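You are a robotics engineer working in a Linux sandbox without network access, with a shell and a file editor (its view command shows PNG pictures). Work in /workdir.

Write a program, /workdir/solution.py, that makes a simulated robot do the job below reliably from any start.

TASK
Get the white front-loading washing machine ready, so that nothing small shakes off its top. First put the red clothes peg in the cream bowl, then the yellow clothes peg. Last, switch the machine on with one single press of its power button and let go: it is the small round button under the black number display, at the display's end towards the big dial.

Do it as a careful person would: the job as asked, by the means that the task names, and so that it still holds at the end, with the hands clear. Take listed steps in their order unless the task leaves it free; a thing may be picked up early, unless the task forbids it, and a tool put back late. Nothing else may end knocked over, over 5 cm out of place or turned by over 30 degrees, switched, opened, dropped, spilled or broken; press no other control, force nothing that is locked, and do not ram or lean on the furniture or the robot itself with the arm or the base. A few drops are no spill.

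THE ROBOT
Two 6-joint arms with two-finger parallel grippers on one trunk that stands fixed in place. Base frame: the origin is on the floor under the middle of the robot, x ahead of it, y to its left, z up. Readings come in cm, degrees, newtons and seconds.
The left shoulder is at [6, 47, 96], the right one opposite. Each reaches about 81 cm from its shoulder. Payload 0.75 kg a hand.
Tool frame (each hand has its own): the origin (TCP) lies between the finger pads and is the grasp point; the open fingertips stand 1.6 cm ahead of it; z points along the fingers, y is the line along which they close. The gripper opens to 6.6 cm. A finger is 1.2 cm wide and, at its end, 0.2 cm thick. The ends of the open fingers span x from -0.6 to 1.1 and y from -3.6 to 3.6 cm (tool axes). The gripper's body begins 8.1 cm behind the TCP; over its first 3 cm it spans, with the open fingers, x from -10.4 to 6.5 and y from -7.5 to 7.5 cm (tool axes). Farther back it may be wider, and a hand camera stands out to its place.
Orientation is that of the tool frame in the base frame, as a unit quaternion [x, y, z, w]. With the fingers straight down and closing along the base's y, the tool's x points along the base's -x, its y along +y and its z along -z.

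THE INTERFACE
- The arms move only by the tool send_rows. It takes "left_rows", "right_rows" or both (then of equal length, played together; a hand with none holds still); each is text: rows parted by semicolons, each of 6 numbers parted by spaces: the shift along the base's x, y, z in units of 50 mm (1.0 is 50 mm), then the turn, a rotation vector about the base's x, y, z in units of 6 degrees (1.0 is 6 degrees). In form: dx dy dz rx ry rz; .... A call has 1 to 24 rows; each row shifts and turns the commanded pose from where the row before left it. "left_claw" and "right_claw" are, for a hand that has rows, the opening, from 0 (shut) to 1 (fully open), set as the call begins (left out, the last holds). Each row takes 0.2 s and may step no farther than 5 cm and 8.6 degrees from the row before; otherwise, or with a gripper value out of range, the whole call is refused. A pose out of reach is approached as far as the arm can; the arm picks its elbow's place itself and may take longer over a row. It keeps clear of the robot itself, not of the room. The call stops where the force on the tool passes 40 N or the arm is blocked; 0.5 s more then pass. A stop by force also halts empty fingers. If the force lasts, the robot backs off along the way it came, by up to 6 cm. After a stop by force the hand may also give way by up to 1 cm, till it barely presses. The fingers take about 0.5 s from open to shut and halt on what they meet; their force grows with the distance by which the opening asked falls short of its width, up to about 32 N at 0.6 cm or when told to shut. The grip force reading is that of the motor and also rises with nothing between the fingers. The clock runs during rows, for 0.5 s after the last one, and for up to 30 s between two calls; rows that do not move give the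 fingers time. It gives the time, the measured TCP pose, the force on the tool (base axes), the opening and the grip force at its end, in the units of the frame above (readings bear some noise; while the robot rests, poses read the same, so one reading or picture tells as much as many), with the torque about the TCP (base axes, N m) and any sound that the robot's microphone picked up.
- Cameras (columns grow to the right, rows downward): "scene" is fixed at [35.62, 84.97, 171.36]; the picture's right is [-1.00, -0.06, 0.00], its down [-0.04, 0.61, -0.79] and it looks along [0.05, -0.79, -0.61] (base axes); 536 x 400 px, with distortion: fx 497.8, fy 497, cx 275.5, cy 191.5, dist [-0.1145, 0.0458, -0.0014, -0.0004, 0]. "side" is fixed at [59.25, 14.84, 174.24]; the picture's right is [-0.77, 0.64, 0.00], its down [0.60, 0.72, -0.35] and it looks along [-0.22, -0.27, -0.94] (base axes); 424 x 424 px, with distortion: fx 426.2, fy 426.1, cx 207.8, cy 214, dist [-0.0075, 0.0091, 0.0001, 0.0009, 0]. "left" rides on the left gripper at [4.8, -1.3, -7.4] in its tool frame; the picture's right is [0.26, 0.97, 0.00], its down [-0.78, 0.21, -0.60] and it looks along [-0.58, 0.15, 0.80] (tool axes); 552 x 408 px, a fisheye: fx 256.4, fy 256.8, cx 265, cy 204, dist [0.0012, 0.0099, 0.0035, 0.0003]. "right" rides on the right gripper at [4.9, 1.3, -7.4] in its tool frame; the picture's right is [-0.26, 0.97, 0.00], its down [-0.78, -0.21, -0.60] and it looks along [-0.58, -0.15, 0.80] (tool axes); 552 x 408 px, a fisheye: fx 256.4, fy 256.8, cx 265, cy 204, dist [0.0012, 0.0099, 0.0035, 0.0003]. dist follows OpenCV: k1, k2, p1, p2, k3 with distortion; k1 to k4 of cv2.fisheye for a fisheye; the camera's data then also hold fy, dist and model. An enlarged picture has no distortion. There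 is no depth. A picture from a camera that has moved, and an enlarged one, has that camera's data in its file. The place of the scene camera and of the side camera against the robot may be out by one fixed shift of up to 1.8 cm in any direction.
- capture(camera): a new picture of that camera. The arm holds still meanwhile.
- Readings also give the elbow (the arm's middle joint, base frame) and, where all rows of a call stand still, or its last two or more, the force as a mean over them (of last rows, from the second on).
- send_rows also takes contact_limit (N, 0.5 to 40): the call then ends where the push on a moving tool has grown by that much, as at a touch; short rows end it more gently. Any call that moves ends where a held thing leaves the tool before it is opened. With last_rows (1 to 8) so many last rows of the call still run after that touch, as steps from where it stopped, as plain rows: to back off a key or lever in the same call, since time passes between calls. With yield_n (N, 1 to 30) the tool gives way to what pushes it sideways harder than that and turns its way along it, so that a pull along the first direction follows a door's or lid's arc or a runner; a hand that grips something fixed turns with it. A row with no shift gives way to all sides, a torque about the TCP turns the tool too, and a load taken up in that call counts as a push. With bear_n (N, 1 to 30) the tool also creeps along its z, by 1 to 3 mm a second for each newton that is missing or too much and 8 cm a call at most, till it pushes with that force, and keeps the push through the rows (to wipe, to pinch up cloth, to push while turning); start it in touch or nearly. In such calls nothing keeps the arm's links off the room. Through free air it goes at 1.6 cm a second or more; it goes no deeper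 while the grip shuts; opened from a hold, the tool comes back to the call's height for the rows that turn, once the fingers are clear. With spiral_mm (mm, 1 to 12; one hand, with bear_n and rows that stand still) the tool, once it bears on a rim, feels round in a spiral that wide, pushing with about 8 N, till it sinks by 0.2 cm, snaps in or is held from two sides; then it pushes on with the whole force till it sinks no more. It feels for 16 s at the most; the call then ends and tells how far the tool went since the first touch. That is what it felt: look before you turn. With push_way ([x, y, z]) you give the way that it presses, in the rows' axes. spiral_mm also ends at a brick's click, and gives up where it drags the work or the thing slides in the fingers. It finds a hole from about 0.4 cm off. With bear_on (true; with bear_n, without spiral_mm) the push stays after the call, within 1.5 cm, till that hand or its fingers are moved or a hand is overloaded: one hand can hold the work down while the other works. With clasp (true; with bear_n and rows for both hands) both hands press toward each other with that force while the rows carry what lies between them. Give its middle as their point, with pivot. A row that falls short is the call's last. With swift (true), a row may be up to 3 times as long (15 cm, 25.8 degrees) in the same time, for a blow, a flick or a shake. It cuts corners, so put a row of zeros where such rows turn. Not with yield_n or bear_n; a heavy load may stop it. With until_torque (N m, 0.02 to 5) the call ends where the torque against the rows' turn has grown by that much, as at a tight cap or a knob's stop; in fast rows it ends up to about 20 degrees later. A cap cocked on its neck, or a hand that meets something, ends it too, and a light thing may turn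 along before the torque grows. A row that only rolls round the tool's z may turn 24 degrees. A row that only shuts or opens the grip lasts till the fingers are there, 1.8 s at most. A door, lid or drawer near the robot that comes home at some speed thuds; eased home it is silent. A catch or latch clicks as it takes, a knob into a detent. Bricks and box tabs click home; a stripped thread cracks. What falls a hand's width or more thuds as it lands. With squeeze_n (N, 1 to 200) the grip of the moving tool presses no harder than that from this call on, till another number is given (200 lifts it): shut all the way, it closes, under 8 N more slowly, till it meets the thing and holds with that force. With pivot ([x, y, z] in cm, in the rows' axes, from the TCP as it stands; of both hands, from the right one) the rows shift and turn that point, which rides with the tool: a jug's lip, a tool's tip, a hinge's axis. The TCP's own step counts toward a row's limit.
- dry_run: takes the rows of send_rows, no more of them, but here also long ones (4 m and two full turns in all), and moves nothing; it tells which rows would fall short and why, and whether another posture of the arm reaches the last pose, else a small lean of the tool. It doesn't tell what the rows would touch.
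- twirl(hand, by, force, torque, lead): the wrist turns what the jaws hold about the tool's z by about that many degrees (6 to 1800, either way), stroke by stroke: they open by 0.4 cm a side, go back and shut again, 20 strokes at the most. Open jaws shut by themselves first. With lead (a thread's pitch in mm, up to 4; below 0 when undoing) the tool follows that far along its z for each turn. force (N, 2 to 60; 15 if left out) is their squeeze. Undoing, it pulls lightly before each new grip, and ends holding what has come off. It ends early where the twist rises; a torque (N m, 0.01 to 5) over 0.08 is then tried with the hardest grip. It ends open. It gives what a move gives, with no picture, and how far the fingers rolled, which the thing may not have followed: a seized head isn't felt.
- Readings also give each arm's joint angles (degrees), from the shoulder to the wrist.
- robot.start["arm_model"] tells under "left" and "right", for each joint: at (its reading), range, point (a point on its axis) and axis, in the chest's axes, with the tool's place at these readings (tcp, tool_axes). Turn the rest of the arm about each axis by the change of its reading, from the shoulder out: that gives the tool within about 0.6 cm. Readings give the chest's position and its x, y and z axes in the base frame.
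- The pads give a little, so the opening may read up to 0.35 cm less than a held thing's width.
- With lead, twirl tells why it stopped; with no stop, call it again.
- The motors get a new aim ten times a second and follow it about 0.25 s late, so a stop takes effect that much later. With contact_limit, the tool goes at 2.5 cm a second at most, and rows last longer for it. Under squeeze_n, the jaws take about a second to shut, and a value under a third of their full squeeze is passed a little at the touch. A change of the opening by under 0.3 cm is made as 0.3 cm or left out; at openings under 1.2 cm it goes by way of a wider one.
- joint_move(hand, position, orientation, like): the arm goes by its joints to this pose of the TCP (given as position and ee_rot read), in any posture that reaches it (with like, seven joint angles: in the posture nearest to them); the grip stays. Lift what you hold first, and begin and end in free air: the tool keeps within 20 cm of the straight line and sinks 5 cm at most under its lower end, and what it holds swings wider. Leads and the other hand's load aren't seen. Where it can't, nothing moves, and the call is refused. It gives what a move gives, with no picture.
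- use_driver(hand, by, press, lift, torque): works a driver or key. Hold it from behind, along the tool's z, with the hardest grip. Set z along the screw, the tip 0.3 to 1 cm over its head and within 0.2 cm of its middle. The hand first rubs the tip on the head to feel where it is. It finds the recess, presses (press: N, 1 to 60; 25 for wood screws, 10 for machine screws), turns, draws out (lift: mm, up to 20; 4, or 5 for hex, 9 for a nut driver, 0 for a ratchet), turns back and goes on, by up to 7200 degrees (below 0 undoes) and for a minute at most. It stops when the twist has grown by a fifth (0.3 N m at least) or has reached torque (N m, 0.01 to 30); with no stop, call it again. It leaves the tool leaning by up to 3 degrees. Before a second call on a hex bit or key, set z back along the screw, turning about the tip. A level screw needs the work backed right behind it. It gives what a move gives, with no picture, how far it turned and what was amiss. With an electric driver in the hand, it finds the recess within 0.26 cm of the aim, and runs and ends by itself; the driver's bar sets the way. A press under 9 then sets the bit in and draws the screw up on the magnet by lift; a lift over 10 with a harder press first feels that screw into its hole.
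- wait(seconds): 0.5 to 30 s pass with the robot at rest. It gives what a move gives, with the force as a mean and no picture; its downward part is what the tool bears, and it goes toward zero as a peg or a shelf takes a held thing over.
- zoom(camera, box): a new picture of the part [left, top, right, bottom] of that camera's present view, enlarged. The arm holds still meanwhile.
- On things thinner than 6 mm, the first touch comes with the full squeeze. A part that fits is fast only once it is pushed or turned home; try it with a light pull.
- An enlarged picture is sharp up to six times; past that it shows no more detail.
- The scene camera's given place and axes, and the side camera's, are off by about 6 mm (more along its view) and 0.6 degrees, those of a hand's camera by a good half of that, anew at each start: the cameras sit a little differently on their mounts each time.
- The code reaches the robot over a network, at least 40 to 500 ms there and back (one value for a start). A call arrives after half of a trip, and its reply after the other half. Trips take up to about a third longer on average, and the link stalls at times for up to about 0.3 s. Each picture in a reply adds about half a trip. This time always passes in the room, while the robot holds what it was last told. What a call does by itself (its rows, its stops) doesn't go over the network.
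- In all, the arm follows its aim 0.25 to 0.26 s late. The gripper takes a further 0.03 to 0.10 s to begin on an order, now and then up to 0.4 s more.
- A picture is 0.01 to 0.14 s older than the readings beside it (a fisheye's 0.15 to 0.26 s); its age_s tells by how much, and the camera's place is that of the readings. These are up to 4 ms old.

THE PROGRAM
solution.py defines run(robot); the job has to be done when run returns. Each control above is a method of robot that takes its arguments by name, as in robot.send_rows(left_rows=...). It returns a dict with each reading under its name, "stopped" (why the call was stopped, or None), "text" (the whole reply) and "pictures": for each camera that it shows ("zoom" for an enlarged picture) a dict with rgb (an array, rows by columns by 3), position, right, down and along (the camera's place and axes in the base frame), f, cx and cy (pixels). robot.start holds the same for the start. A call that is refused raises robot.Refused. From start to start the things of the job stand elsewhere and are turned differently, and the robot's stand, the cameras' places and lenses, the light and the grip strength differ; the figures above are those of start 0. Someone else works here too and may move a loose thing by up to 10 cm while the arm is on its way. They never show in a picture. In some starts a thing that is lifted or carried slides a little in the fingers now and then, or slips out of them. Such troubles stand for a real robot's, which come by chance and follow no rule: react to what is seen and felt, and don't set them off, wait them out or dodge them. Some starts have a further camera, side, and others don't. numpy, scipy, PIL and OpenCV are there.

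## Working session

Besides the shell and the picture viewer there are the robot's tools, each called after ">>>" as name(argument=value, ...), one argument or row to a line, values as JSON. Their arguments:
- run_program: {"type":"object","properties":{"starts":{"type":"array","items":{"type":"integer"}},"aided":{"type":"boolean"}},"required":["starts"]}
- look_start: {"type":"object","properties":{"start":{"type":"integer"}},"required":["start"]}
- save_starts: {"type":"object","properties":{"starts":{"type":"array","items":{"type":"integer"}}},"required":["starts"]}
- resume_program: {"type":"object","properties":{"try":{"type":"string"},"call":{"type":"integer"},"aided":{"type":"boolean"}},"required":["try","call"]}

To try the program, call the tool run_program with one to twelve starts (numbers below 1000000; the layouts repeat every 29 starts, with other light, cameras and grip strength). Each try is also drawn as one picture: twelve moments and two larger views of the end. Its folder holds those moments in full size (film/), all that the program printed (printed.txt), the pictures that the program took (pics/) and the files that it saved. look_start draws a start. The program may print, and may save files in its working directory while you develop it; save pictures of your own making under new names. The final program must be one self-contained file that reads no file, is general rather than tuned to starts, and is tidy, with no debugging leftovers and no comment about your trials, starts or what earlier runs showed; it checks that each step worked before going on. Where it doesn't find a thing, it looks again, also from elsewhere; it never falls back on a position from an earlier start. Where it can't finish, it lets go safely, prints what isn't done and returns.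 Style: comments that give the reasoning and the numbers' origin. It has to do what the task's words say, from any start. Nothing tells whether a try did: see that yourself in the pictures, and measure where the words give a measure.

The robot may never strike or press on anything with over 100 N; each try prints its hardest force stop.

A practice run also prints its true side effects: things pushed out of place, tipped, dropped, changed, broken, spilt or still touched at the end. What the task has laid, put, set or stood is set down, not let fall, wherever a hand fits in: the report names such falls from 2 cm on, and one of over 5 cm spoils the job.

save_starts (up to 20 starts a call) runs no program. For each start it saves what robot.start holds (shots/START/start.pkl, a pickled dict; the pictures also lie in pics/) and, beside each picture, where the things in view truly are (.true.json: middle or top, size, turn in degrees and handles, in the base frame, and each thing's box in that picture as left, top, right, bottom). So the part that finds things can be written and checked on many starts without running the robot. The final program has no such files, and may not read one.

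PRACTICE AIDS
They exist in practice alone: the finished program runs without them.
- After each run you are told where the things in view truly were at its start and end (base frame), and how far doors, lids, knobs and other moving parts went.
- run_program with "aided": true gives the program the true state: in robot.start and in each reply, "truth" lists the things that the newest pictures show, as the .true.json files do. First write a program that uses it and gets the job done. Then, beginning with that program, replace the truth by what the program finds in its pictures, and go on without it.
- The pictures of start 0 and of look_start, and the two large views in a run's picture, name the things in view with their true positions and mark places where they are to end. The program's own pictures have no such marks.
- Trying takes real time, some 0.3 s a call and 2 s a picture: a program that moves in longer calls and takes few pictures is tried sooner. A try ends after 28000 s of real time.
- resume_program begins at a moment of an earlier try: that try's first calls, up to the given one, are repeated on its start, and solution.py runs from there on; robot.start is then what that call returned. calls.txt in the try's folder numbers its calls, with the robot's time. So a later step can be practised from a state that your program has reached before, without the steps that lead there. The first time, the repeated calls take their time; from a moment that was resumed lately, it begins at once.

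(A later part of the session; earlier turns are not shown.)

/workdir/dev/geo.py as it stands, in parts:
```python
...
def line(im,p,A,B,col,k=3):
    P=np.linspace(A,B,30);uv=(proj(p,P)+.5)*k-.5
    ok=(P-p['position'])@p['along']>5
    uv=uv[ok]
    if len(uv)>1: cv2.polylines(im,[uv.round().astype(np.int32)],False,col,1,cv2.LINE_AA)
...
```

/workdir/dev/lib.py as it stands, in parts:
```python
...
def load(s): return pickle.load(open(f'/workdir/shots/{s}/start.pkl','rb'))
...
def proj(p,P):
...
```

View /tmp/a.png

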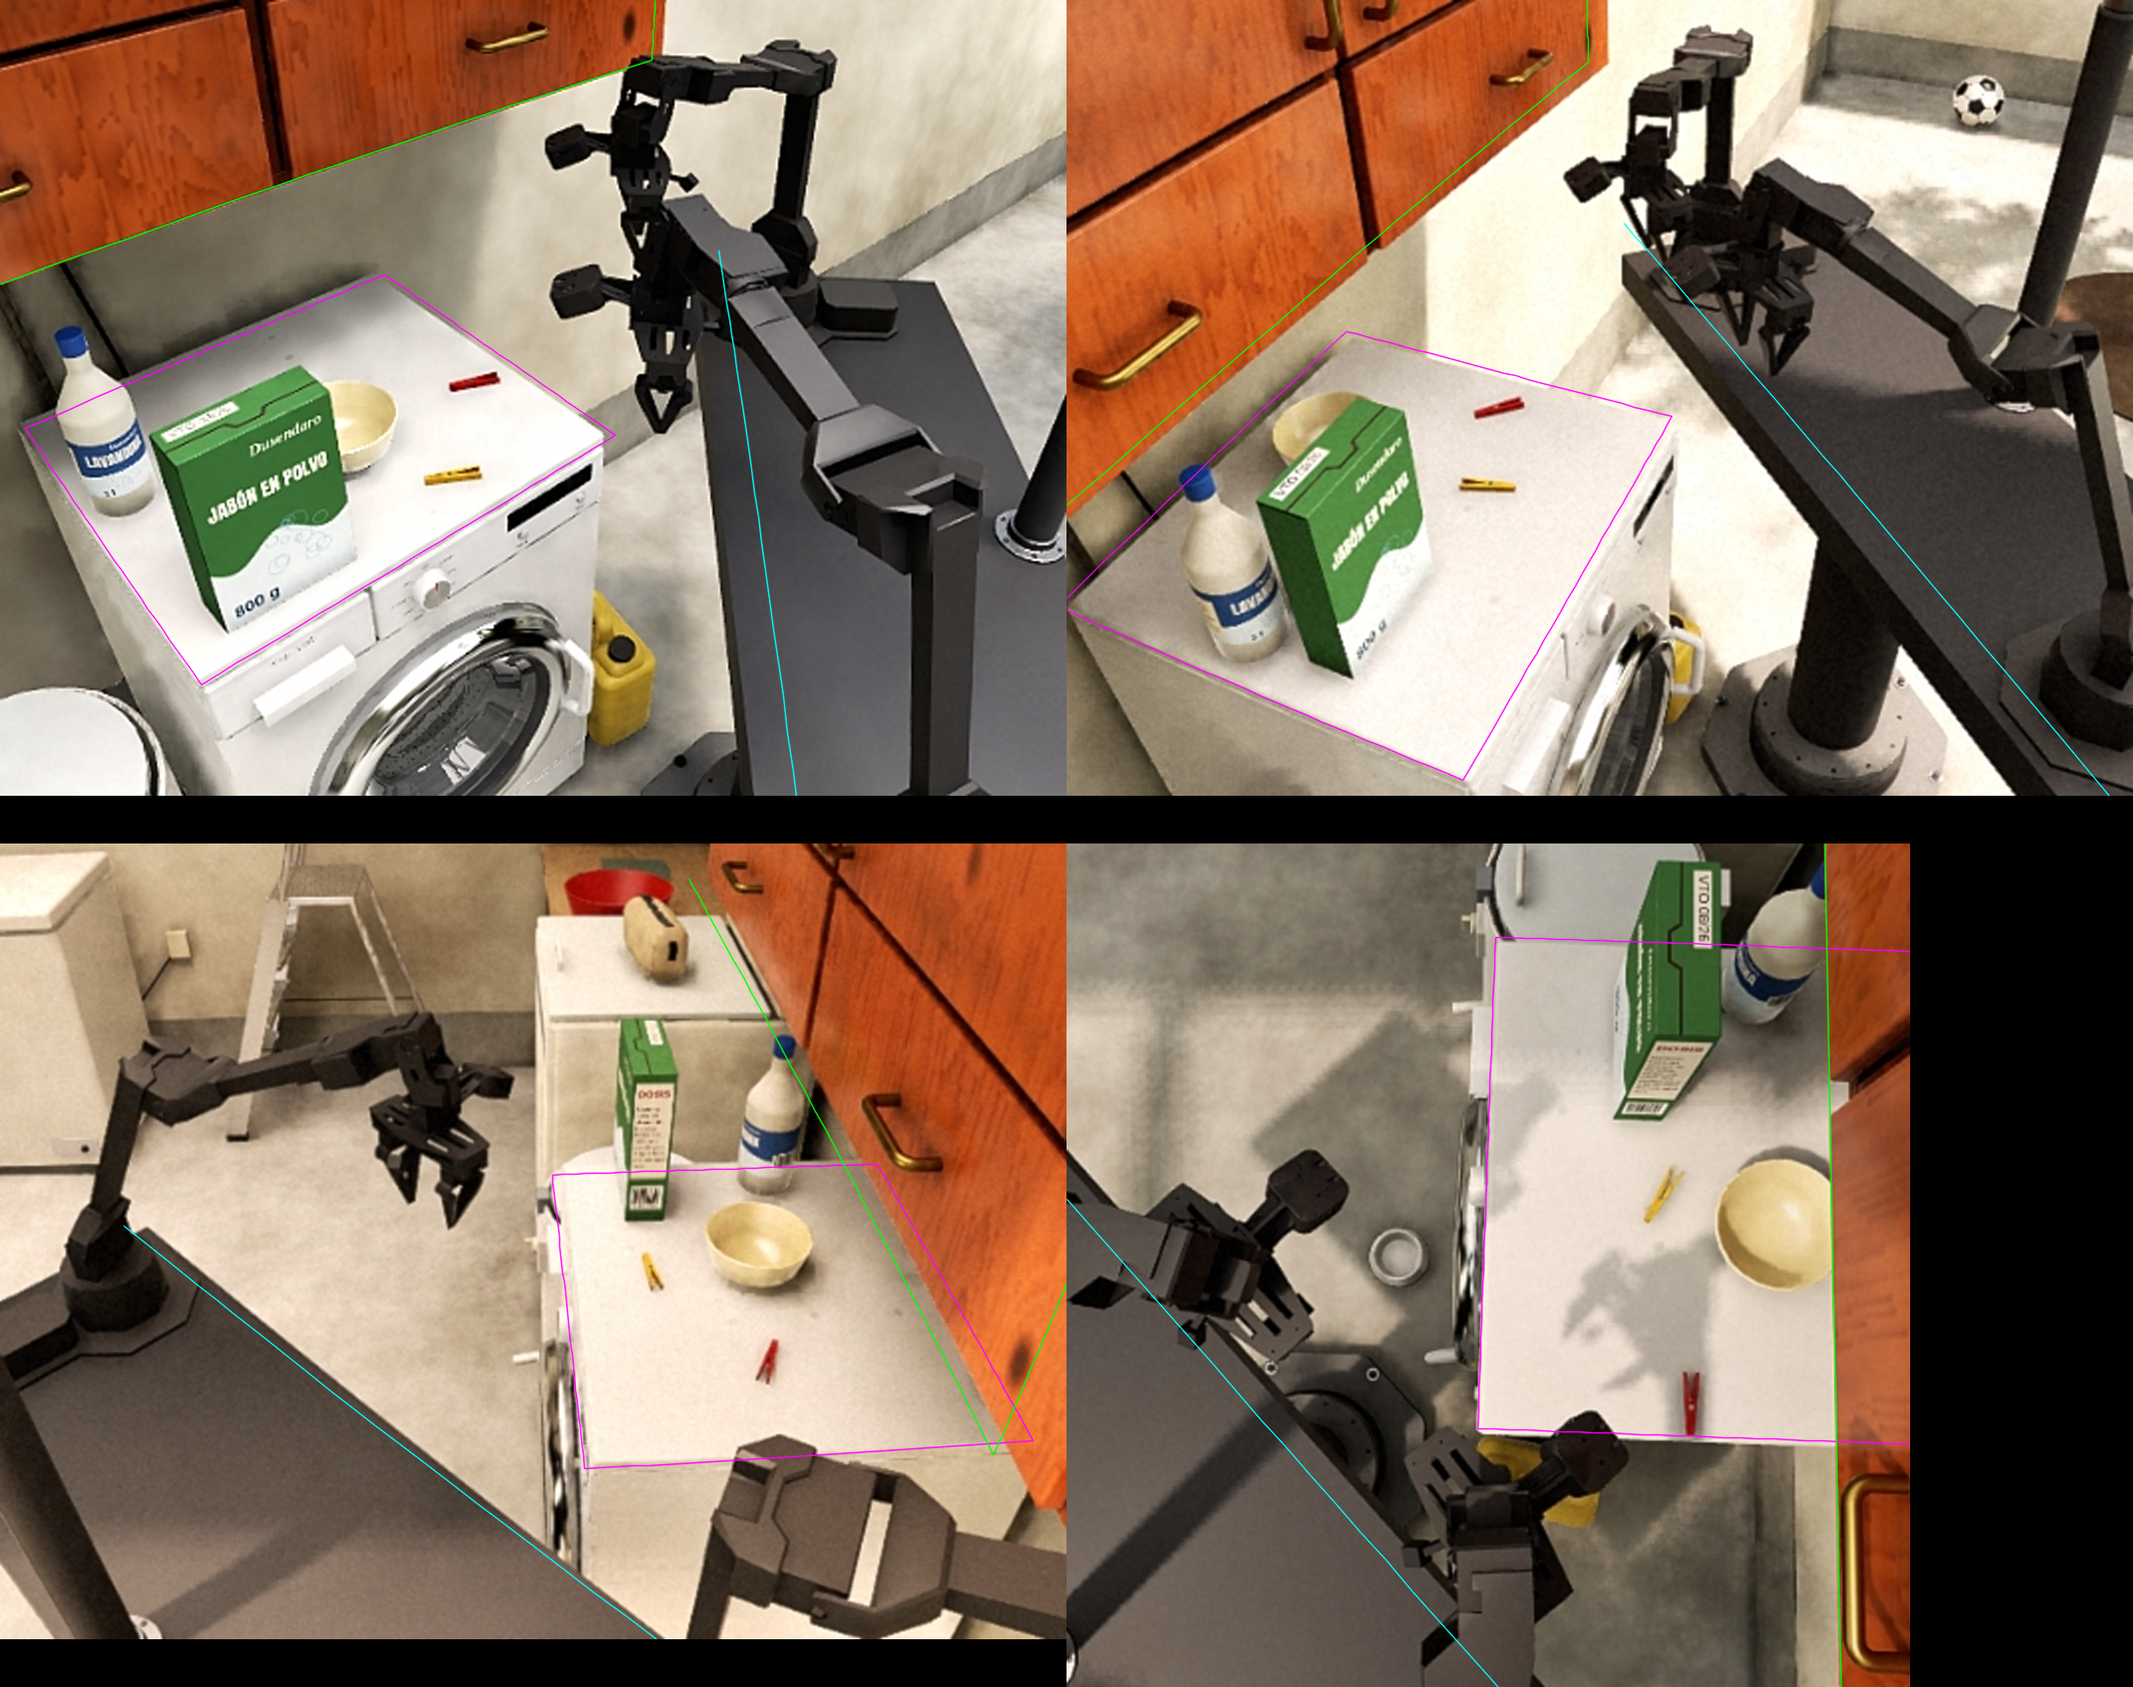

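```bash
cd /workdir; cat > solution.py <<'E'
import numpy as np, pickle
from scipy.spatial.transform import Rotation as Rot
def frame(yaw,tilt,roll=0):
    R=Rot.from_euler('z',yaw,degrees=True)*Rot.from_euler('y',-tilt,degrees=True)*Rot.from_quat([0,1,0,0])*Rot.from_euler('z',roll,degrees=True)
    return R
def run(robot):
    st=robot.start
    cmd={h:[np.array(st[h+'_position']),Rot.from_quat(st[h+'_ee_rot'])] for h in('left','right')}
    def show(h,r,tag=''):
        p=np.array(r[h+'_position']);R=Rot.from_quat(r[h+'_ee_rot'])
        print(tag,h,'t',r['time'],'pos',p,'err',np.round(p-cmd[h][0],2),np.round((R*cmd[h][1].inv()).as_rotvec(degrees=True),1),'F',r[h+'_force'],'gap',r[h+'_finger_gap'],r[h+'_gripper_force'],r['stopped'],list(r.get('pictures',{})),r[h+'_joint angles'])
    def move(h,p,R,step=2.5,**k):
        d=np.array(p)-cmd[h][0];w=(R*cmd[h][1].inv()).as_rotvec(degrees=True)
        n=int(max(1,np.ceil(np.linalg.norm(d)/step),np.ceil(np.linalg.norm(w)/6)))
        row=' '.join('%.5f'%x for x in np.r_[d/5/n,w/6/n])
        r=robot.send_rows(**{h+'_rows':';'.join([row]*n)},**k)
        cmd[h]=[np.array(p,float),R];show(h,r);return r
    dial=[t for t in st['truth'] if 'dial' in t['name']][0]
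    B=np.array(dial['centre'])+[-10.35,-11.55,-1.6]
    U=np.array([1,-1,0])/2**.5
    r=move('left',cmd['left'][0],cmd['left'][1]);print(r['text']);print(r.keys())
    r=move('left',cmd['left'][0],cmd['left'][1])
    R=frame(-45,50)
    r=move('left',B-U*14+[0,0,22],R)
    r=move('left',B-U*12+[0,0,6],R)
    r=move('left',cmd['left'][0],cmd['left'][1])
    r=robot.capture(camera='left');print(r['text'])
    r=robot.zoom(camera='left',box=[150,80,380,250]);print(r['text']);print({k:v for k,v in r['pictures']['zoom'].items() if k!='rgb'})
    r=move('left',cmd['left'][0],cmd['left'][1],left_claw=0)
    r=move('left',B-U*6+[0,0,2],R)
    r=robot.capture(camera='left')
    r=robot.zoom(camera='left',box=[180,90,340,210])
    r=robot.capture(camera='scene')
    r=move('right',[40,-25,100],frame(30,30),right_claw=0.5)
    r=robot.capture(camera='right')
    r=move('right',[40,-25,100],frame(30,30),right_claw=0.0)
    r=robot.capture(camera='right')
    r=robot.capture(camera='scene')
    r=robot.zoom(camera='scene',box=[240,70,380,200])
    print(robot.dry_run(right_rows='8 0 -2 0 0 0'))
E
```

```text
(no output)
```

>>> run_program(
  starts=[0],
  aided=true,
)

```text
start 0: the program ran to its end; ended at 15 s after 19 calls; force stops 0; side effects: none; picture: runs/003_start0/film.png
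truly, at the start (base frame, cm): clothes peg middle [51.2, -25.0, 85.5], turned 23.0 degrees; crumb bowl middle [66.3, -9.3, 88.2], turned 51.0 degrees; clothes peg middle [51.8, -5.5, 85.5], turned 17.0 degrees; clothes peg jaw middle [51.0, -24.2, 85.5], turned to -0.0 degrees (shut 0.0, open 14.0); clothes peg jaw middle [51.6, -4.7, 85.5], turned to -0.0 degrees (shut 0.0, open 14.0); washing machine start button middle [35.3, -11.9, 76.0], slid to -0.0 (shut 0.0, open 0.2); right laundry drawer middle [54.4, -43.1, 129.6], slid to 0.0 (shut 0.0, open 21.8); washing machine program dial middle [53.1, 7.0, 77.6], turned to 0.0 degrees (shut 0.0, open 315.0); washing powder box middle [69.1, 12.9, 97.5], turned -135.0 degrees
truly, at the end (base frame, cm): clothes peg middle [51.2, -25.0, 85.5], turned 23.0 degrees; crumb bowl middle [66.3, -9.3, 88.2], turned 51.0 degrees; clothes peg middle [51.8, -5.5, 85.5], turned 17.0 degrees; washing machine start button middle [35.3, -11.9, 76.0], slid to -0.0 (shut 0.0, open 0.2); clothes peg jaw middle [51.6, -4.7, 85.5], turned to -0.0 degrees (shut 0.0, open 14.0); washing machine program dial middle [53.1, 7.0, 77.6], turned to 0.0 degrees (shut 0.0, open 315.0); clothes peg jaw middle [51.0, -24.2, 85.5], turned to -0.0 degrees (shut 0.0, open 14.0); washing machine soap drawer middle [72.3, 13.3, 77.0], slid to 0.0 (shut 0.0, open 20.0); washing machine door middle [53.1, 6.0, 44.2], turned to 0.0 degrees (shut 0.0, open 130.0); right laundry drawer middle [54.4, -43.1, 129.6], slid to 0.0 (shut 0.0, open 21.8); washing powder box middle [69.1, 12.9, 97.5], turned -135.0 degrees
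truly, parts that move: clothes peg jaw turns from 0 (shut) to 14 (open) degrees: -0 at the start, -0 to -0 on the way, -0 at the end; clothes peg jaw turns from 0 (shut) to 14 (open) degrees: -0 at the start, -0 to -0 on the way, -0 at the end; washing machine start button slides from 0 (shut) to 2 (open) mm: -0 at the start, -0 to -0 on the way, -0 at the end; right laundry drawer slides from 0 (shut) to 218 (open) mm: 0 at the start, 0 to 0 on the way, 0 at the end; washing machine program dial turns from 0 (shut) to 315 (open) degrees: 0 at the start, 0 to 0 on the way, 0 at the end; washing machine soap drawer slides from 0 (shut) to 200 (open) mm: 0 at the start, 0 to 0 on the way, 0 at the end; washing machine door turns from 0 (shut) to 130 (open) degrees: 0 at the start, 0 to 0 on the way, 0 at the end; washing machine power button slides from 0 (shut) to 2 (open) mm: -0 at the start, -0 to -0 on the way, -0 at the end
, 0.0, 115.3, -2.0, 43.3, 4.7]
 right t 14.6 pos [ 39.68 -25.13  99.18] err [-0.32 -0.13 -0.82] [-0.1  1.5  0.3] F [5.0, 4.3, -4.2] gap 0.0 24.5 None [] [33.4, -7.0, 0.0, 116.0, -1.2, 42.5, 3.9]
{'stopped': None, 'text': 'right hand would fall short: row 1 (row 1: the arm is stretched; short by 8.9 cm and 0.0 degrees; no clear posture reaches the last pose from here)', 'right hand would fall short': 'row 1 (row 1: the arm is stretched; short by 8.9 cm and 0.0 degrees; no clear posture reaches the last pose from here)', 'truth': [{'name': 'clothes peg', 'centre': [51.2, -25.0, 85.5], 'size': [7.2, 0.8, 1.0], 'yaw': 23.0, 'tilt': 4, 'foot_top_z': [85.0, 86.1]}, {'name': 'crumb bowl', 'centre': [66.3, -9.3, 88.2], 'size': [14.8, 14.1, 6.3], 'yaw': 51.0, 'tilt': 0, 'foot_top_z': [85.0, 91.3]}, {'name': 'clothes peg', 'centre': [51.8, -5.5, 85.5], 'size':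 [7.2, 0.8, 1.0], 'yaw': 17.0, 'tilt': 4, 'foot_top_z': [85.0, 86.1]}, {'name': 'washing machine start button', 'centre': [35.3, -11.9, 76.0], 'handles': [[35.1, -11.8, 76.0]], 'moves': 'slides', 'axis': [0.71, -0.71, 0.0], 'now': -0.0, 'shut_open': [0.0, 0.2]}, {'name': 'clothes peg jaw', 'centre': [51.6, -4.7, 85.5], 'handles': [[48.7, -5.3, 85.5]], 'moves': 'turns', 'axis': [0.02, -0.06, 1.0], 'pivot': [52.0, -5.0, 85.5], 'now': -0.0, 'shut_open': [0.0, 14.0]}, {'name': 'washing machine program dial', 'centre': [53.1, 7.0, 77.6], 'handles': [[52.9, 7.2, 77.6]], 'moves': 'turns', 'axis': [0.71, -0.71, 0.0], 'pivot': [53.8, 6.3, 77.6], 'now': 0.0, 'shut_open': [0.0, 315.0]}, {'name': 'clothes peg jaw', 'centre': [51.0, -24.2, 85.5], 'handles': [[48.2, -25.1, 85.5]], 'moves': 'turns', 'axis': [0.03, -0.06, 1.0], 'pivot': [51.4, -24.5, 85.5], 'now': -0.0, 'shut_open': [0.0, 14.0]}, {'name': 'washing machine soap drawer', 'centre': [72.3, 13.3, 77.0], 'handles': [[65.2, 21.1, 75.1]], 'moves': 'slides', 'axis': [-0.71, 0.71, 0.0], 'now': 0.0, 'shut_open': [0.0, 20.0]}, {'name': 'washing machine door', 'centre': [53.1, 6.0, 44.2], 'handles': [[33.3, -3.2, 44.2]], 'moves': 'turns', 'axis': [0.0, 0.0, -1.0], 'pivot': [69.3, 23.5, 44.2], 'now': 0.0, 'shut_open': [0.0, 130.0]}, {'name': 'right laundry drawer', 'centre': [54.4, -43.1, 129.6], 'handles': [[45.1, -33.8, 131.5]], 'moves': 'slides', 'axis': [-0.71, 0.71, 0.0], 'now': 0.0, 'shut_open': [0.0, 21.8]}, {'name': 'washing powder box', 'centre': [69.1, 12.9, 97.5], 'size': [17.0, 6.0, 25.0], 'yaw': -135.0, 'tilt': 0, 'foot_top_z': [85.0, 110.0]}], 'pictures': {}}
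```

```bash
cd /workdir/runs/003_start0; cut -c1-330 printed.txt | head -90; ls . pics film; cat calls.txt | cut -c1-150
```

```text
 left t 0.8 pos [ 27.75   8.54 109.88] err [0.   0.01 0.01] [0.  0.1 0. ] F [-3.8, 8.3, -6.7] gap 6.61 0.0 None [] [60.5, 19.0, 0.0, 56.7, 0.0, 105.1, 60.5]
time: 0.8
left_position: [27.75, 8.54, 109.88]
left_ee_rot: [0.0, 1.0, 0.006, -0.004]
left_force: [-3.8, 8.3, -6.7]
left_mean force: [-3.82, 6.92, -5.58]
left_torque: [-0.32, -0.21, 0.03]
left_finger_gap: 6.61
left_gripper_force: 0.0
left_joint angles: [60.5, 19.0, 0.0, 56.7, 0.0, 105.1, 60.5]
left_elbow: [13.6, 33.6, 122.4]
right_position: [29.67, -19.36, 112.81]
right_ee_rot: [-0.001, 1.0, -0.003, -0.003]
right_force: [-4.3, -4.3, -5.1]
right_mean force: [-3.18, -3.63, -4.76]
right_torque: [0.34, -0.27, -0.03]
right_finger_gap: 6.61
right_gripper_force: 0.2
right_joint angles: [49.4, 2.8, 0.0, 73.5, 0.1, 104.2, 49.3]
right_elbow: [10.81, -41.4, 125.7]
left joints allow a turn about the tool's z of: [230.0, -110.0]
chest position: [-0.01, -0.0, 95.99]
chest axes: [[1.0, 0.0, 0.0], [0.0, 1.0, 0.0], [0.0, 0.0, 1.0]]
dict_keys(['stopped', 'text', 'time', 'left_position', 'left_ee_rot', 'left_force', 'left_mean force', 'left_torque', 'left_finger_gap', 'left_gripper_force', 'left_joint angles', 'left_elbow', 'right_position', 'right_ee_rot', 'right_force', 'right_mean force', 'right_torque', 'right_finger_gap', 'right_gripper_force', 'right_j
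 left t 1.7 pos [ 27.74   8.53 109.89] err [-0.01  0.    0.02] [0.  0.1 0. ] F [-4.1, 8.3, -6.3] gap 6.61 0.1 None [] [60.5, 19.0, 0.0, 56.7, 0.0, 105.2, 60.5]
 left t 4.7 pos [32.73  5.41 97.91] err [-0.12  0.06 -0.09] [ 0.4  1.  -0.6] F [4.0, -9.3, 1.6] gap 6.61 0.1 None [] [62.1, 4.8, 0.0, 113.8, -42.5, 18.1, 52.4]
 left t 6.8 pos [33.7   4.31 82.29] err [-0.56  0.37  0.29] [-0.2  0.9 -1. ] F [-4.7, 6.2, 6.6] gap 6.61 0.1 None [] [61.4, 27.2, 0.0, 118.2, -140.1, 17.8, 152.3]
 left t 7.6 pos [33.7   4.31 82.24] err [-0.56  0.37  0.24] [-0.   0.8 -1. ] F [-4.1, 6.6, 6.6] gap 6.61 0.2 None [] [61.4, 27.3, 0.0, 118.1, -140.4, 17.9, 152.4]
taken
2.05 times; it has an f, cx and cy of its own
{'position': array([26.67,  9.69, 83.31]), 'right': array([ 0.5785,  0.7895, -0.2051]), 'down': array([0.1911, 0.1132, 0.975 ]), 'along': array([ 0.793 , -0.6031, -0.0854]), 'f': 525.5, 'cx': 275.8, 'cy': 373.4, 'age_s': 0.187}
 left t 9.2 pos [33.81  4.32 82.27] err [-0.45  0.38  0.27] [-0.   0.7 -1.1] F [-4.7, 8.0, 3.8] gap 0.0 24.3 None [] [61.2, 27.3, 0.0, 118.1, -141.0, 17.8, 152.7]
 left t 10.5 pos [37.9   0.31 78.1 ] err [-0.61  0.62  0.1 ] [-0.2  0.5 -0.9] F [-7.8, 10.9, 6.0] gap 0.0 24.6 None [] [59.0, 39.9, 0.0, 103.8, -142.4, 16.0, 152.4]
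 right t 13.3 pos [ 39.71 -25.    99.45] err [-0.29  0.   -0.55] [-0.5  1.6  0.2] F [11.1, 8.7, 1.9] gap 3.31 0.0 None [] [33.8, -6.9, 0.0, 115.3, -2.0, 43.3, 4.7]
 right t 14.6 pos [ 39.68 -25.13  99.18] err [-0.32 -0.13 -0.82] [-0.1  1.5  0.3] F [5.0, 4.3, -4.2] gap 0.0 24.5 None [] [33.4, -7.0, 0.0, 116.0, -1.2, 42.5, 3.9]
{'stopped': None, 'text': 'right hand would fall short: row 1 (row 1: the arm is stretched; short by 8.9 cm and 0.0 degrees; no clear posture reaches the last pose from here)', 'right hand would fall short': 'row 1 (row 1: the arm is stretched; short by 8.9 cm and 0.0 degrees; no clear posture reaches the last pose from here)', 
.:
calls.txt
film
film.png
pics
printed.txt
solution.py

film:
00_0s.png
01_0s.png
02_7s.png
03_7s.png
04_7s.png
05_11s.png
06_11s.png
07_15s.png
08_15s.png
09_15s.png
10_15s.png
11_15s.png

pics:
000_left.json
000_left.png
000_right.json
000_right.png
000_scene.json
000_scene.png
000_side.json
000_side.png
007_left.json
007_left.png
008_zoom.json
008_zoom.png
011_left.json
011_left.png
012_zoom.json
012_zoom.png
013_scene.json
013_scene.png
015_right.json
015_right.png
017_right.json
017_right.png
018_scene.json
018_scene.png
019_zoom.json
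019_zoom.png
1 0.8 s send_rows
2 1.7 s send_rows
3 4.7 s send_rows
4 6.8 s send_rows
5 7.6 s send_rows
6 7.7 s capture
7 7.9 s zoom
8 9.2 s send_rows
9 10.5 s send_rows
10 10.6 s capture
11 10.8 s zoom
12 11.0 s capture
13 13.3 s send_rows
14 13.5 s capture
15 14.6 s send_rows
16 14.7 s capture
17 14.9 s capture
18 15.1 s zoom
19 15.3 s dry_run
```

```bash
cd /workdir/dev; cat > mont.py <<'E'
import sys
from PIL import Image, ImageDraw
def mont(files,out='/tmp/a.png',cols=3,scale=1):
    ims=[Image.open(f).convert('RGB') for f in files]
    W=int(max(i.width for i in ims)*scale);H=int(max(i.height for i in ims)*scale)
    rows=(len(ims)+cols-1)//cols
    m=Image.new('RGB',(W*cols,H*rows))
    for k,(i,f) in enumerate(zip(ims,files)):
        i=i.resize((int(i.width*scale),int(i.height*scale)),Image.LANCZOS)
        ImageDraw.Draw(i).text((4,4),'/'.join(f.split('/')[-3::2]),fill=(255,0,255))
        m.paste(i,((k%cols)*W,(k//cols)*H))
    m.save(out)
if __name__=='__main__':
    mont(sys.argv[3:],cols=int(sys.argv[1]),scale=float(sys.argv[2]))
E
P=../runs/003_start0/pics; python3 mont.py 3 1 $P/007_left.png $P/008_zoom.png $P/011_left.png $P/012_zoom.png $P/013_scene.png $P/015_right.png $P/017_right.png $P/018_scene.png $P/019_zoom.png
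```

```text
(no output)
```

View /tmp/a.png

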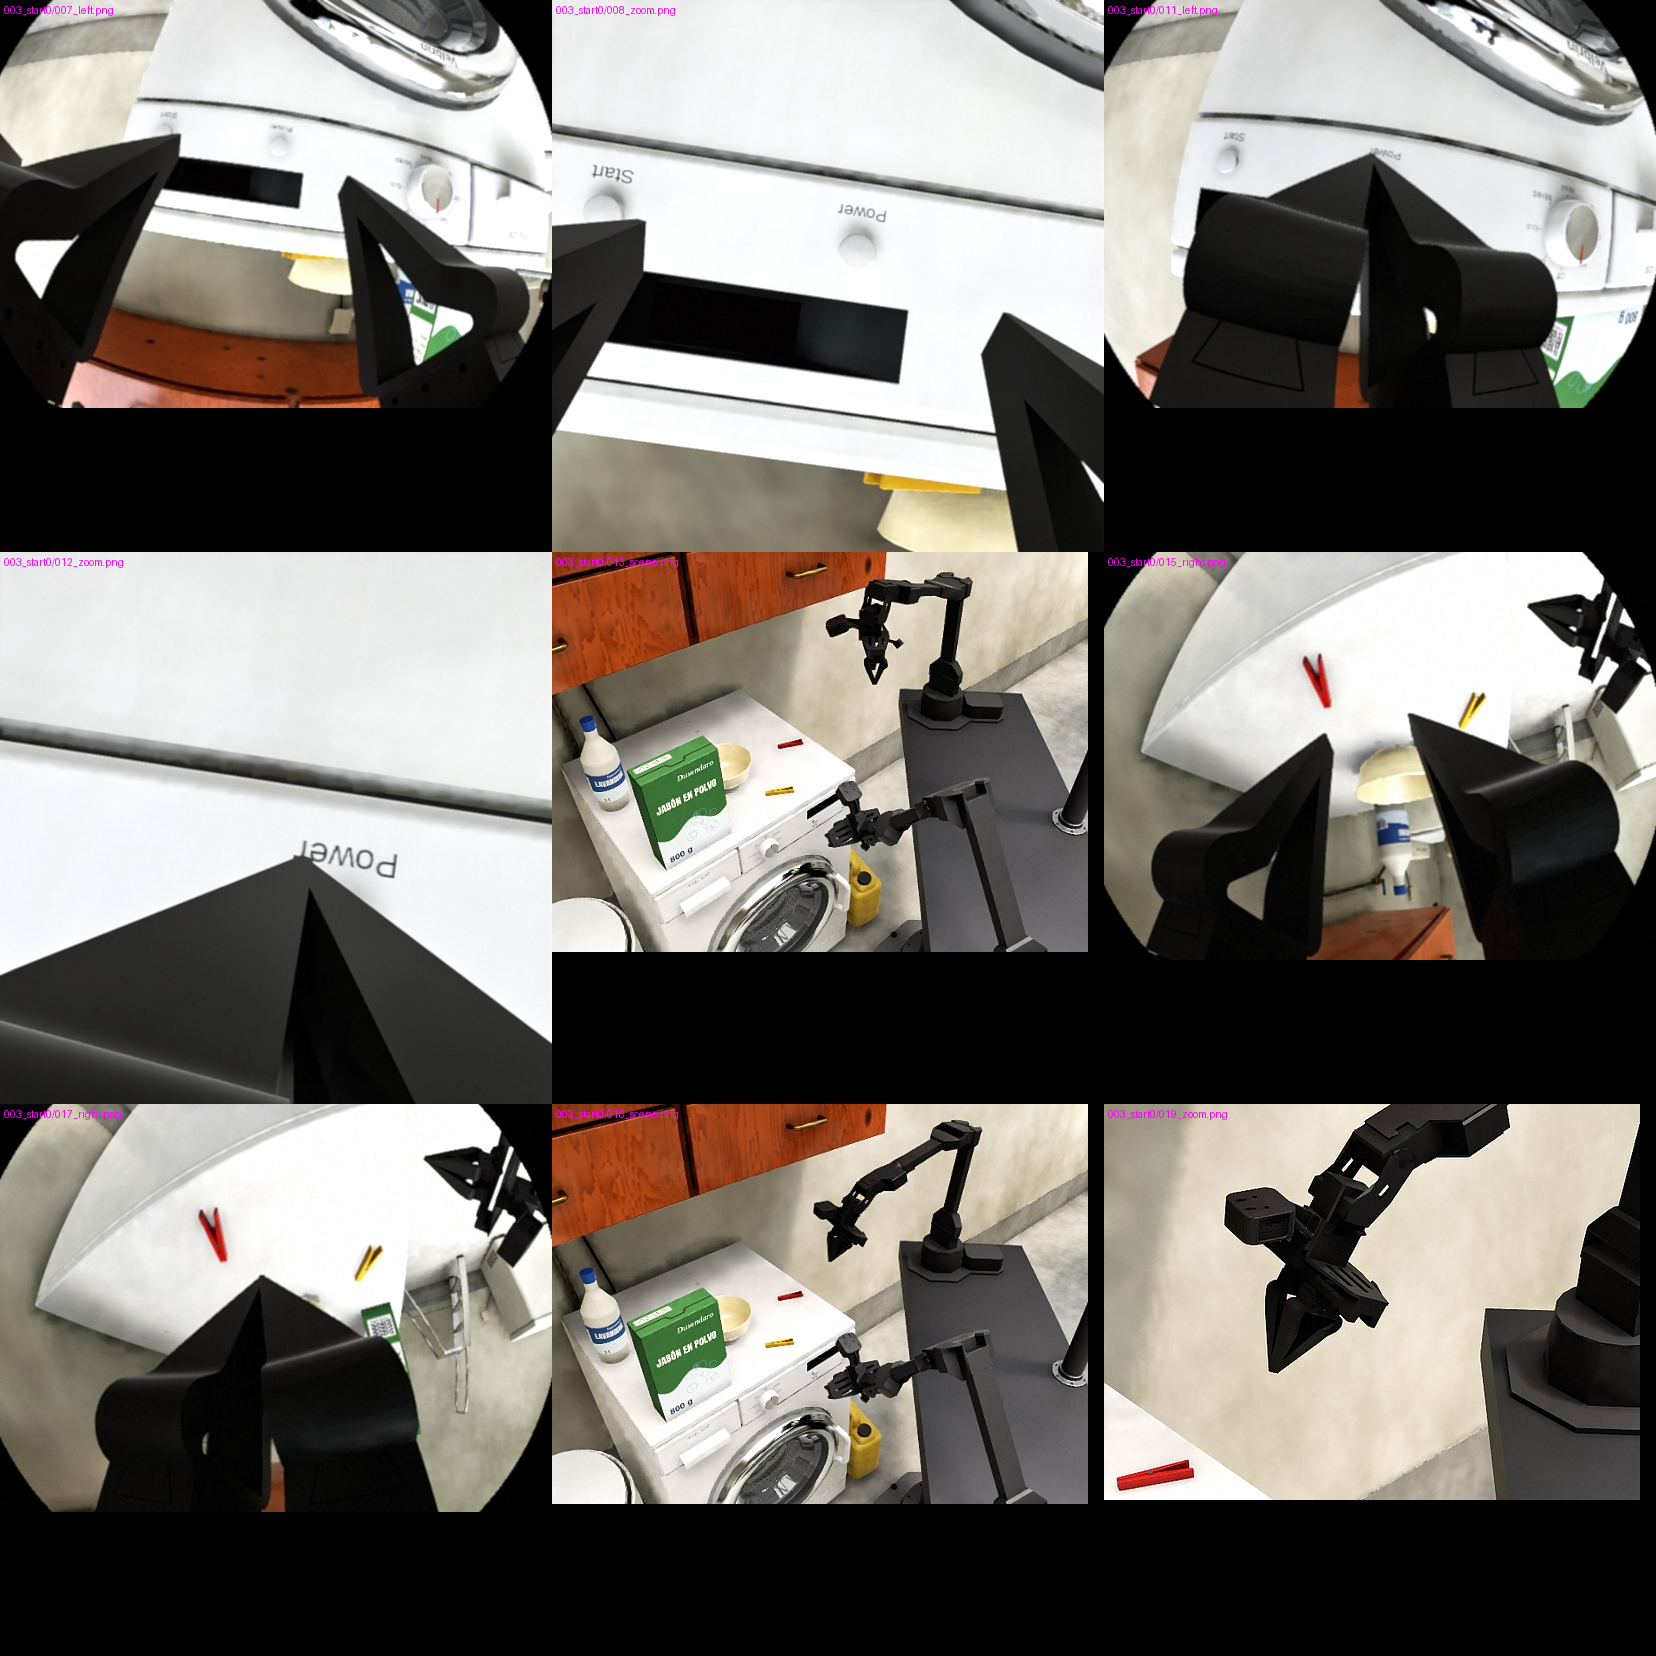

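```bash
cd /workdir; cat > dev/base.py <<'E'
import numpy as np, pickle, sys
from scipy.spatial.transform import Rotation as Rot
sys.path.insert(0,'/workdir/dev')
def frame(yaw,tilt,roll=0):
    return Rot.from_euler('z',yaw,degrees=True)*Rot.from_euler('y',-tilt,degrees=True)*Rot.from_quat([0,1,0,0])*Rot.from_euler('z',roll,degrees=True)
class Bot:
    def __init__(s,robot):
        s.robot=robot; st=robot.start; s.last=st
        s.cmd={h:[np.array(st[h+'_position']),Rot.from_quat(st[h+'_ee_rot'])] for h in('left','right')}
    def show(s,h,r,tag=''):
        p=np.array(r[h+'_position']);R=Rot.from_quat(r[h+'_ee_rot']);cmd=s.cmd
        print(tag,h[0],'t',r['time'],'pos',p,'err',np.round(p-cmd[h][0],2),np.round((R*cmd[h][1].inv()).as_rotvec(degrees=True),1),'F',r[h+'_force'],'gap',r[h+'_finger_gap'],r[h+'_gripper_force'],r['stopped'],r[h+'_joint angles'])
    def move(s,h,p=None,R=None,step=2.5,quiet=False,**k):
        cmd=s.cmd
        if p is None:p=cmd[h][0]
        if R is None:R=cmd[h][1]
        d=np.array(p)-cmd[h][0];w=(R*cmd[h][1].inv()).as_rotvec(degrees=True)
        n=int(min(24,max(1,np.ceil(np.linalg.norm(d)/step),np.ceil(np.linalg.norm(w)/6))))
        row=' '.join('%.5f'%x for x in np.r_[d/5/n,w/6/n])
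        r=s.robot.send_rows(**{h+'_rows':';'.join([row]*n)},**k)
        cmd[h]=[np.array(p,float),R];s.last=r
        if not quiet:s.show(h,r)
        return r
def px(p,P):
    c=np.array([p['right'],p['down'],p['along']])@(np.array(P)-p['position'])
    return np.array([c[0]/c[2]*p['f']+p['cx'],c[1]/c[2]*p['f']+p['cy']])
E
cat dev/base.py - > solution.py <<'E'
def run(robot):
    b=Bot(robot); sc=robot.start['pictures']['scene']
    P=np.array([48,36,122.])
    y=sc['position']-(P-[6,0,0]);y/=np.linalg.norm(y)
    z=np.array([1,0,0.]);z-=y*(y@z);z/=np.linalg.norm(z)
    R=Rot.from_matrix(np.c_[np.cross(y,z),y,z])
    b.move('left',[30,30,118],frame(0,40))
    log=[]
    def shot():
        r=b.last;c=px(sc,np.array(r['left_position'])-Rot.from_quat(r['left_ee_rot']).apply([0,0,6]))
        z=robot.zoom(camera='scene',box=[int(c[0]-75),int(c[1]-75),int(c[0]+75),int(c[1]+75)])
        log.append((r['left_position'],r['left_ee_rot'],z['pictures']['zoom']))
    b.move('left',P,R,left_claw=0.2);b.move('left');shot()
    b.move('left',P,R*Rot.from_euler('z',90,degrees=True));shot()
    b.move('left',left_claw=0.5);shot()
    b.move('left',P,R*Rot.from_euler('z',-40,degrees=True),left_claw=0.2)
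    b.move('left',P,R*Rot.from_euler('z',-90,degrees=True));shot()
    pickle.dump(log,open('grip.pkl','wb'))
E
```

```text
(no output)
```

>>> run_program(
  starts=[0],
)

```text
start 0: the program ran to its end; ended at 19 s after 11 calls; force stops 0; side effects: none; picture: runs/004_start0/film.png
truly, at the start (base frame, cm): clothes peg middle [51.2, -25.0, 85.5], turned 23.0 degrees; crumb bowl middle [66.3, -9.3, 88.2], turned 51.0 degrees; clothes peg middle [51.8, -5.5, 85.5], turned 17.0 degrees; clothes peg jaw middle [51.0, -24.2, 85.5], turned to -0.0 degrees (shut 0.0, open 14.0); clothes peg jaw middle [51.6, -4.7, 85.5], turned to -0.0 degrees (shut 0.0, open 14.0); washing machine start button middle [35.3, -11.9, 76.0], slid to -0.0 (shut 0.0, open 0.2); right laundry drawer middle [54.4, -43.1, 129.6], slid to 0.0 (shut 0.0, open 21.8); washing machine program dial middle [53.1, 7.0, 77.6], turned to 0.0 degrees (shut 0.0, open 315.0); washing powder box middle [69.1, 12.9, 97.5], turned -135.0 degrees
truly, at the end (base frame, cm): clothes peg middle [51.2, -25.0, 85.5], turned 23.0 degrees; crumb bowl middle [66.3, -9.3, 88.2], turned 51.0 degrees; clothes peg middle [51.8, -5.5, 85.5], turned 17.0 degrees; washing machine power button middle [42.7, -4.5, 76.0], slid to -0.0 (shut 0.0, open 0.2); clothes peg jaw middle [51.0, -24.2, 85.5], turned to -0.0 degrees (shut 0.0, open 14.0); washing machine start button middle [35.3, -11.9, 76.0], slid to -0.0 (shut 0.0, open 0.2); clothes peg jaw middle [51.6, -4.7, 85.5], turned to -0.0 degrees (shut 0.0, open 14.0); right laundry drawer middle [54.4, -43.1, 129.6], slid to 0.0 (shut 0.0, open 21.8); washing powder box middle [69.1, 12.9, 97.5], turned -135.0 degrees
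truly, parts that move: clothes peg jaw turns from 0 (shut) to 14 (open) degrees: -0 at the start, -0 to -0 on the way, -0 at the end; clothes peg jaw turns from 0 (shut) to 14 (open) degrees: -0 at the start, -0 to -0 on the way, -0 at the end; washing machine start button slides from 0 (shut) to 2 (open) mm: -0 at the start, -0 to -0 on the way, -0 at the end; right laundry drawer slides from 0 (shut) to 218 (open) mm: 0 at the start, 0 to 0 on the way, 0 at the end; washing machine program dial turns from 0 (shut) to 315 (open) degrees: 0 at the start, 0 to 0 on the way, 0 at the end; washing machine power button slides from 0 (shut) to 2 (open) mm: -0 at the start, -0 to -0 on the way, -0 at the end
 l t 2.6 pos [ 29.83  29.62 118.24] err [-0.17 -0.38  0.24] [-0.1  0.8 -0.5] F [2.4, -8.9, 10.0] gap 6.61 0.0 None [57.0, -26.9, 0.0, 100.9, -32.0, 83.0, 53.8]
 l t 5.7 pos [ 47.71  36.1  122.71] err [-0.29  0.1   0.71] [-0.6  0.7 -1.1] F [-0.4, -2.0, 5.6] gap 1.37 0.1 None [28.4, -20.4, 0.0, 119.1, -109.4, 33.1, 66.4]
 l t 6.5 pos [ 47.76  36.1  122.72] err [-0.24  0.1   0.72] [-0.1  0.5 -1.2] F [-0.4, -2.0, 5.5] gap 1.37 0.0 None [28.3, -20.3, 0.0, 119.1, -109.9, 33.0, 66.5]
 l t 10.3 pos [ 47.86  36.28 122.04] err [-0.14  0.28  0.04] [-0.2  2.1  0.5] F [-7.5, 7.4, -4.8] gap 1.37 0.1 None [29.0, -19.8, 0.0, 118.9, -106.3, 34.7, -26.5]
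 l t 11.5 pos [ 47.87  36.26 122.09] err [-0.13  0.26  0.09] [-0.1  2.1  0.5] F [-7.1, 6.7, -3.6] gap 3.27 0.2 None [29.0, -19.7, 0.0, 118.8, -106.3, 34.8, -26.6]
 l t 16.8 pos [ 48.05  35.95 122.37] err [ 0.05 -0.05  0.37] [ 0.7  0.4 -1.3] F [4.5, -0.5, 3.5] gap 1.37 0.1 None [28.2, -19.6, 0.0, 119.4, -111.9, 33.0, 107.7]
 l t 19.2 pos [ 47.97  36.3  122.49] err [-0.03  0.3   0.49] [ 0.4 -0.9 -0.4] F [-0.5, 0.1, 1.6] gap 1.37 0.0 None [28.2, -19.6, 0.0, 119.9, -113.7, 34.7, 159.7]
```

```bash
cd /workdir/dev; cat > grip.py <<'E'
from lib import *
from scipy.spatial.transform import Rotation as Rot
log=pickle.load(open('../runs/004_start0/grip.pkl','rb'))
out=[]
for i,(pos,q,p) in enumerate(log):
    if i==2: continue
    R=Rot.from_quat(q);k=30
    a,zz=np.meshgrid(np.arange(-12*k,12*k)/k,np.arange(-22*k,5*k)/k)
    T=np.stack([a,0*a,zz] if i==0 else [0*a,a,zz],-1).reshape(-1,3)
    uv=proj(p,R.apply(T)+pos).reshape(*a.shape,2).astype(np.float32)
    im=cv2.remap(p['rgb'],uv[...,0],uv[...,1],cv2.INTER_CUBIC)
    im=(255*(im/255.)**.55).astype(np.uint8)
    for g in range(-12,12,2):
        cv2.line(im,((g+12)*k,0),((g+12)*k,im.shape[0]),(0,200,255) if g else (255,0,0),1);cv2.putText(im,str(g),((g+12)*k+2,12),0,.4,(255,0,0))
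    for g in range(-22,5,2):
        cv2.line(im,(0,(g+22)*k),(im.shape[1],(g+22)*k),(0,200,255) if g else (255,0,0),1);cv2.putText(im,str(g),(2,(g+22)*k-2),0,.4,(255,0,0))
    out.append(im)
Image.fromarray(np.hstack(out)).save('/tmp/a.png')
E
python3 grip.py
```

```text
(no output)
```

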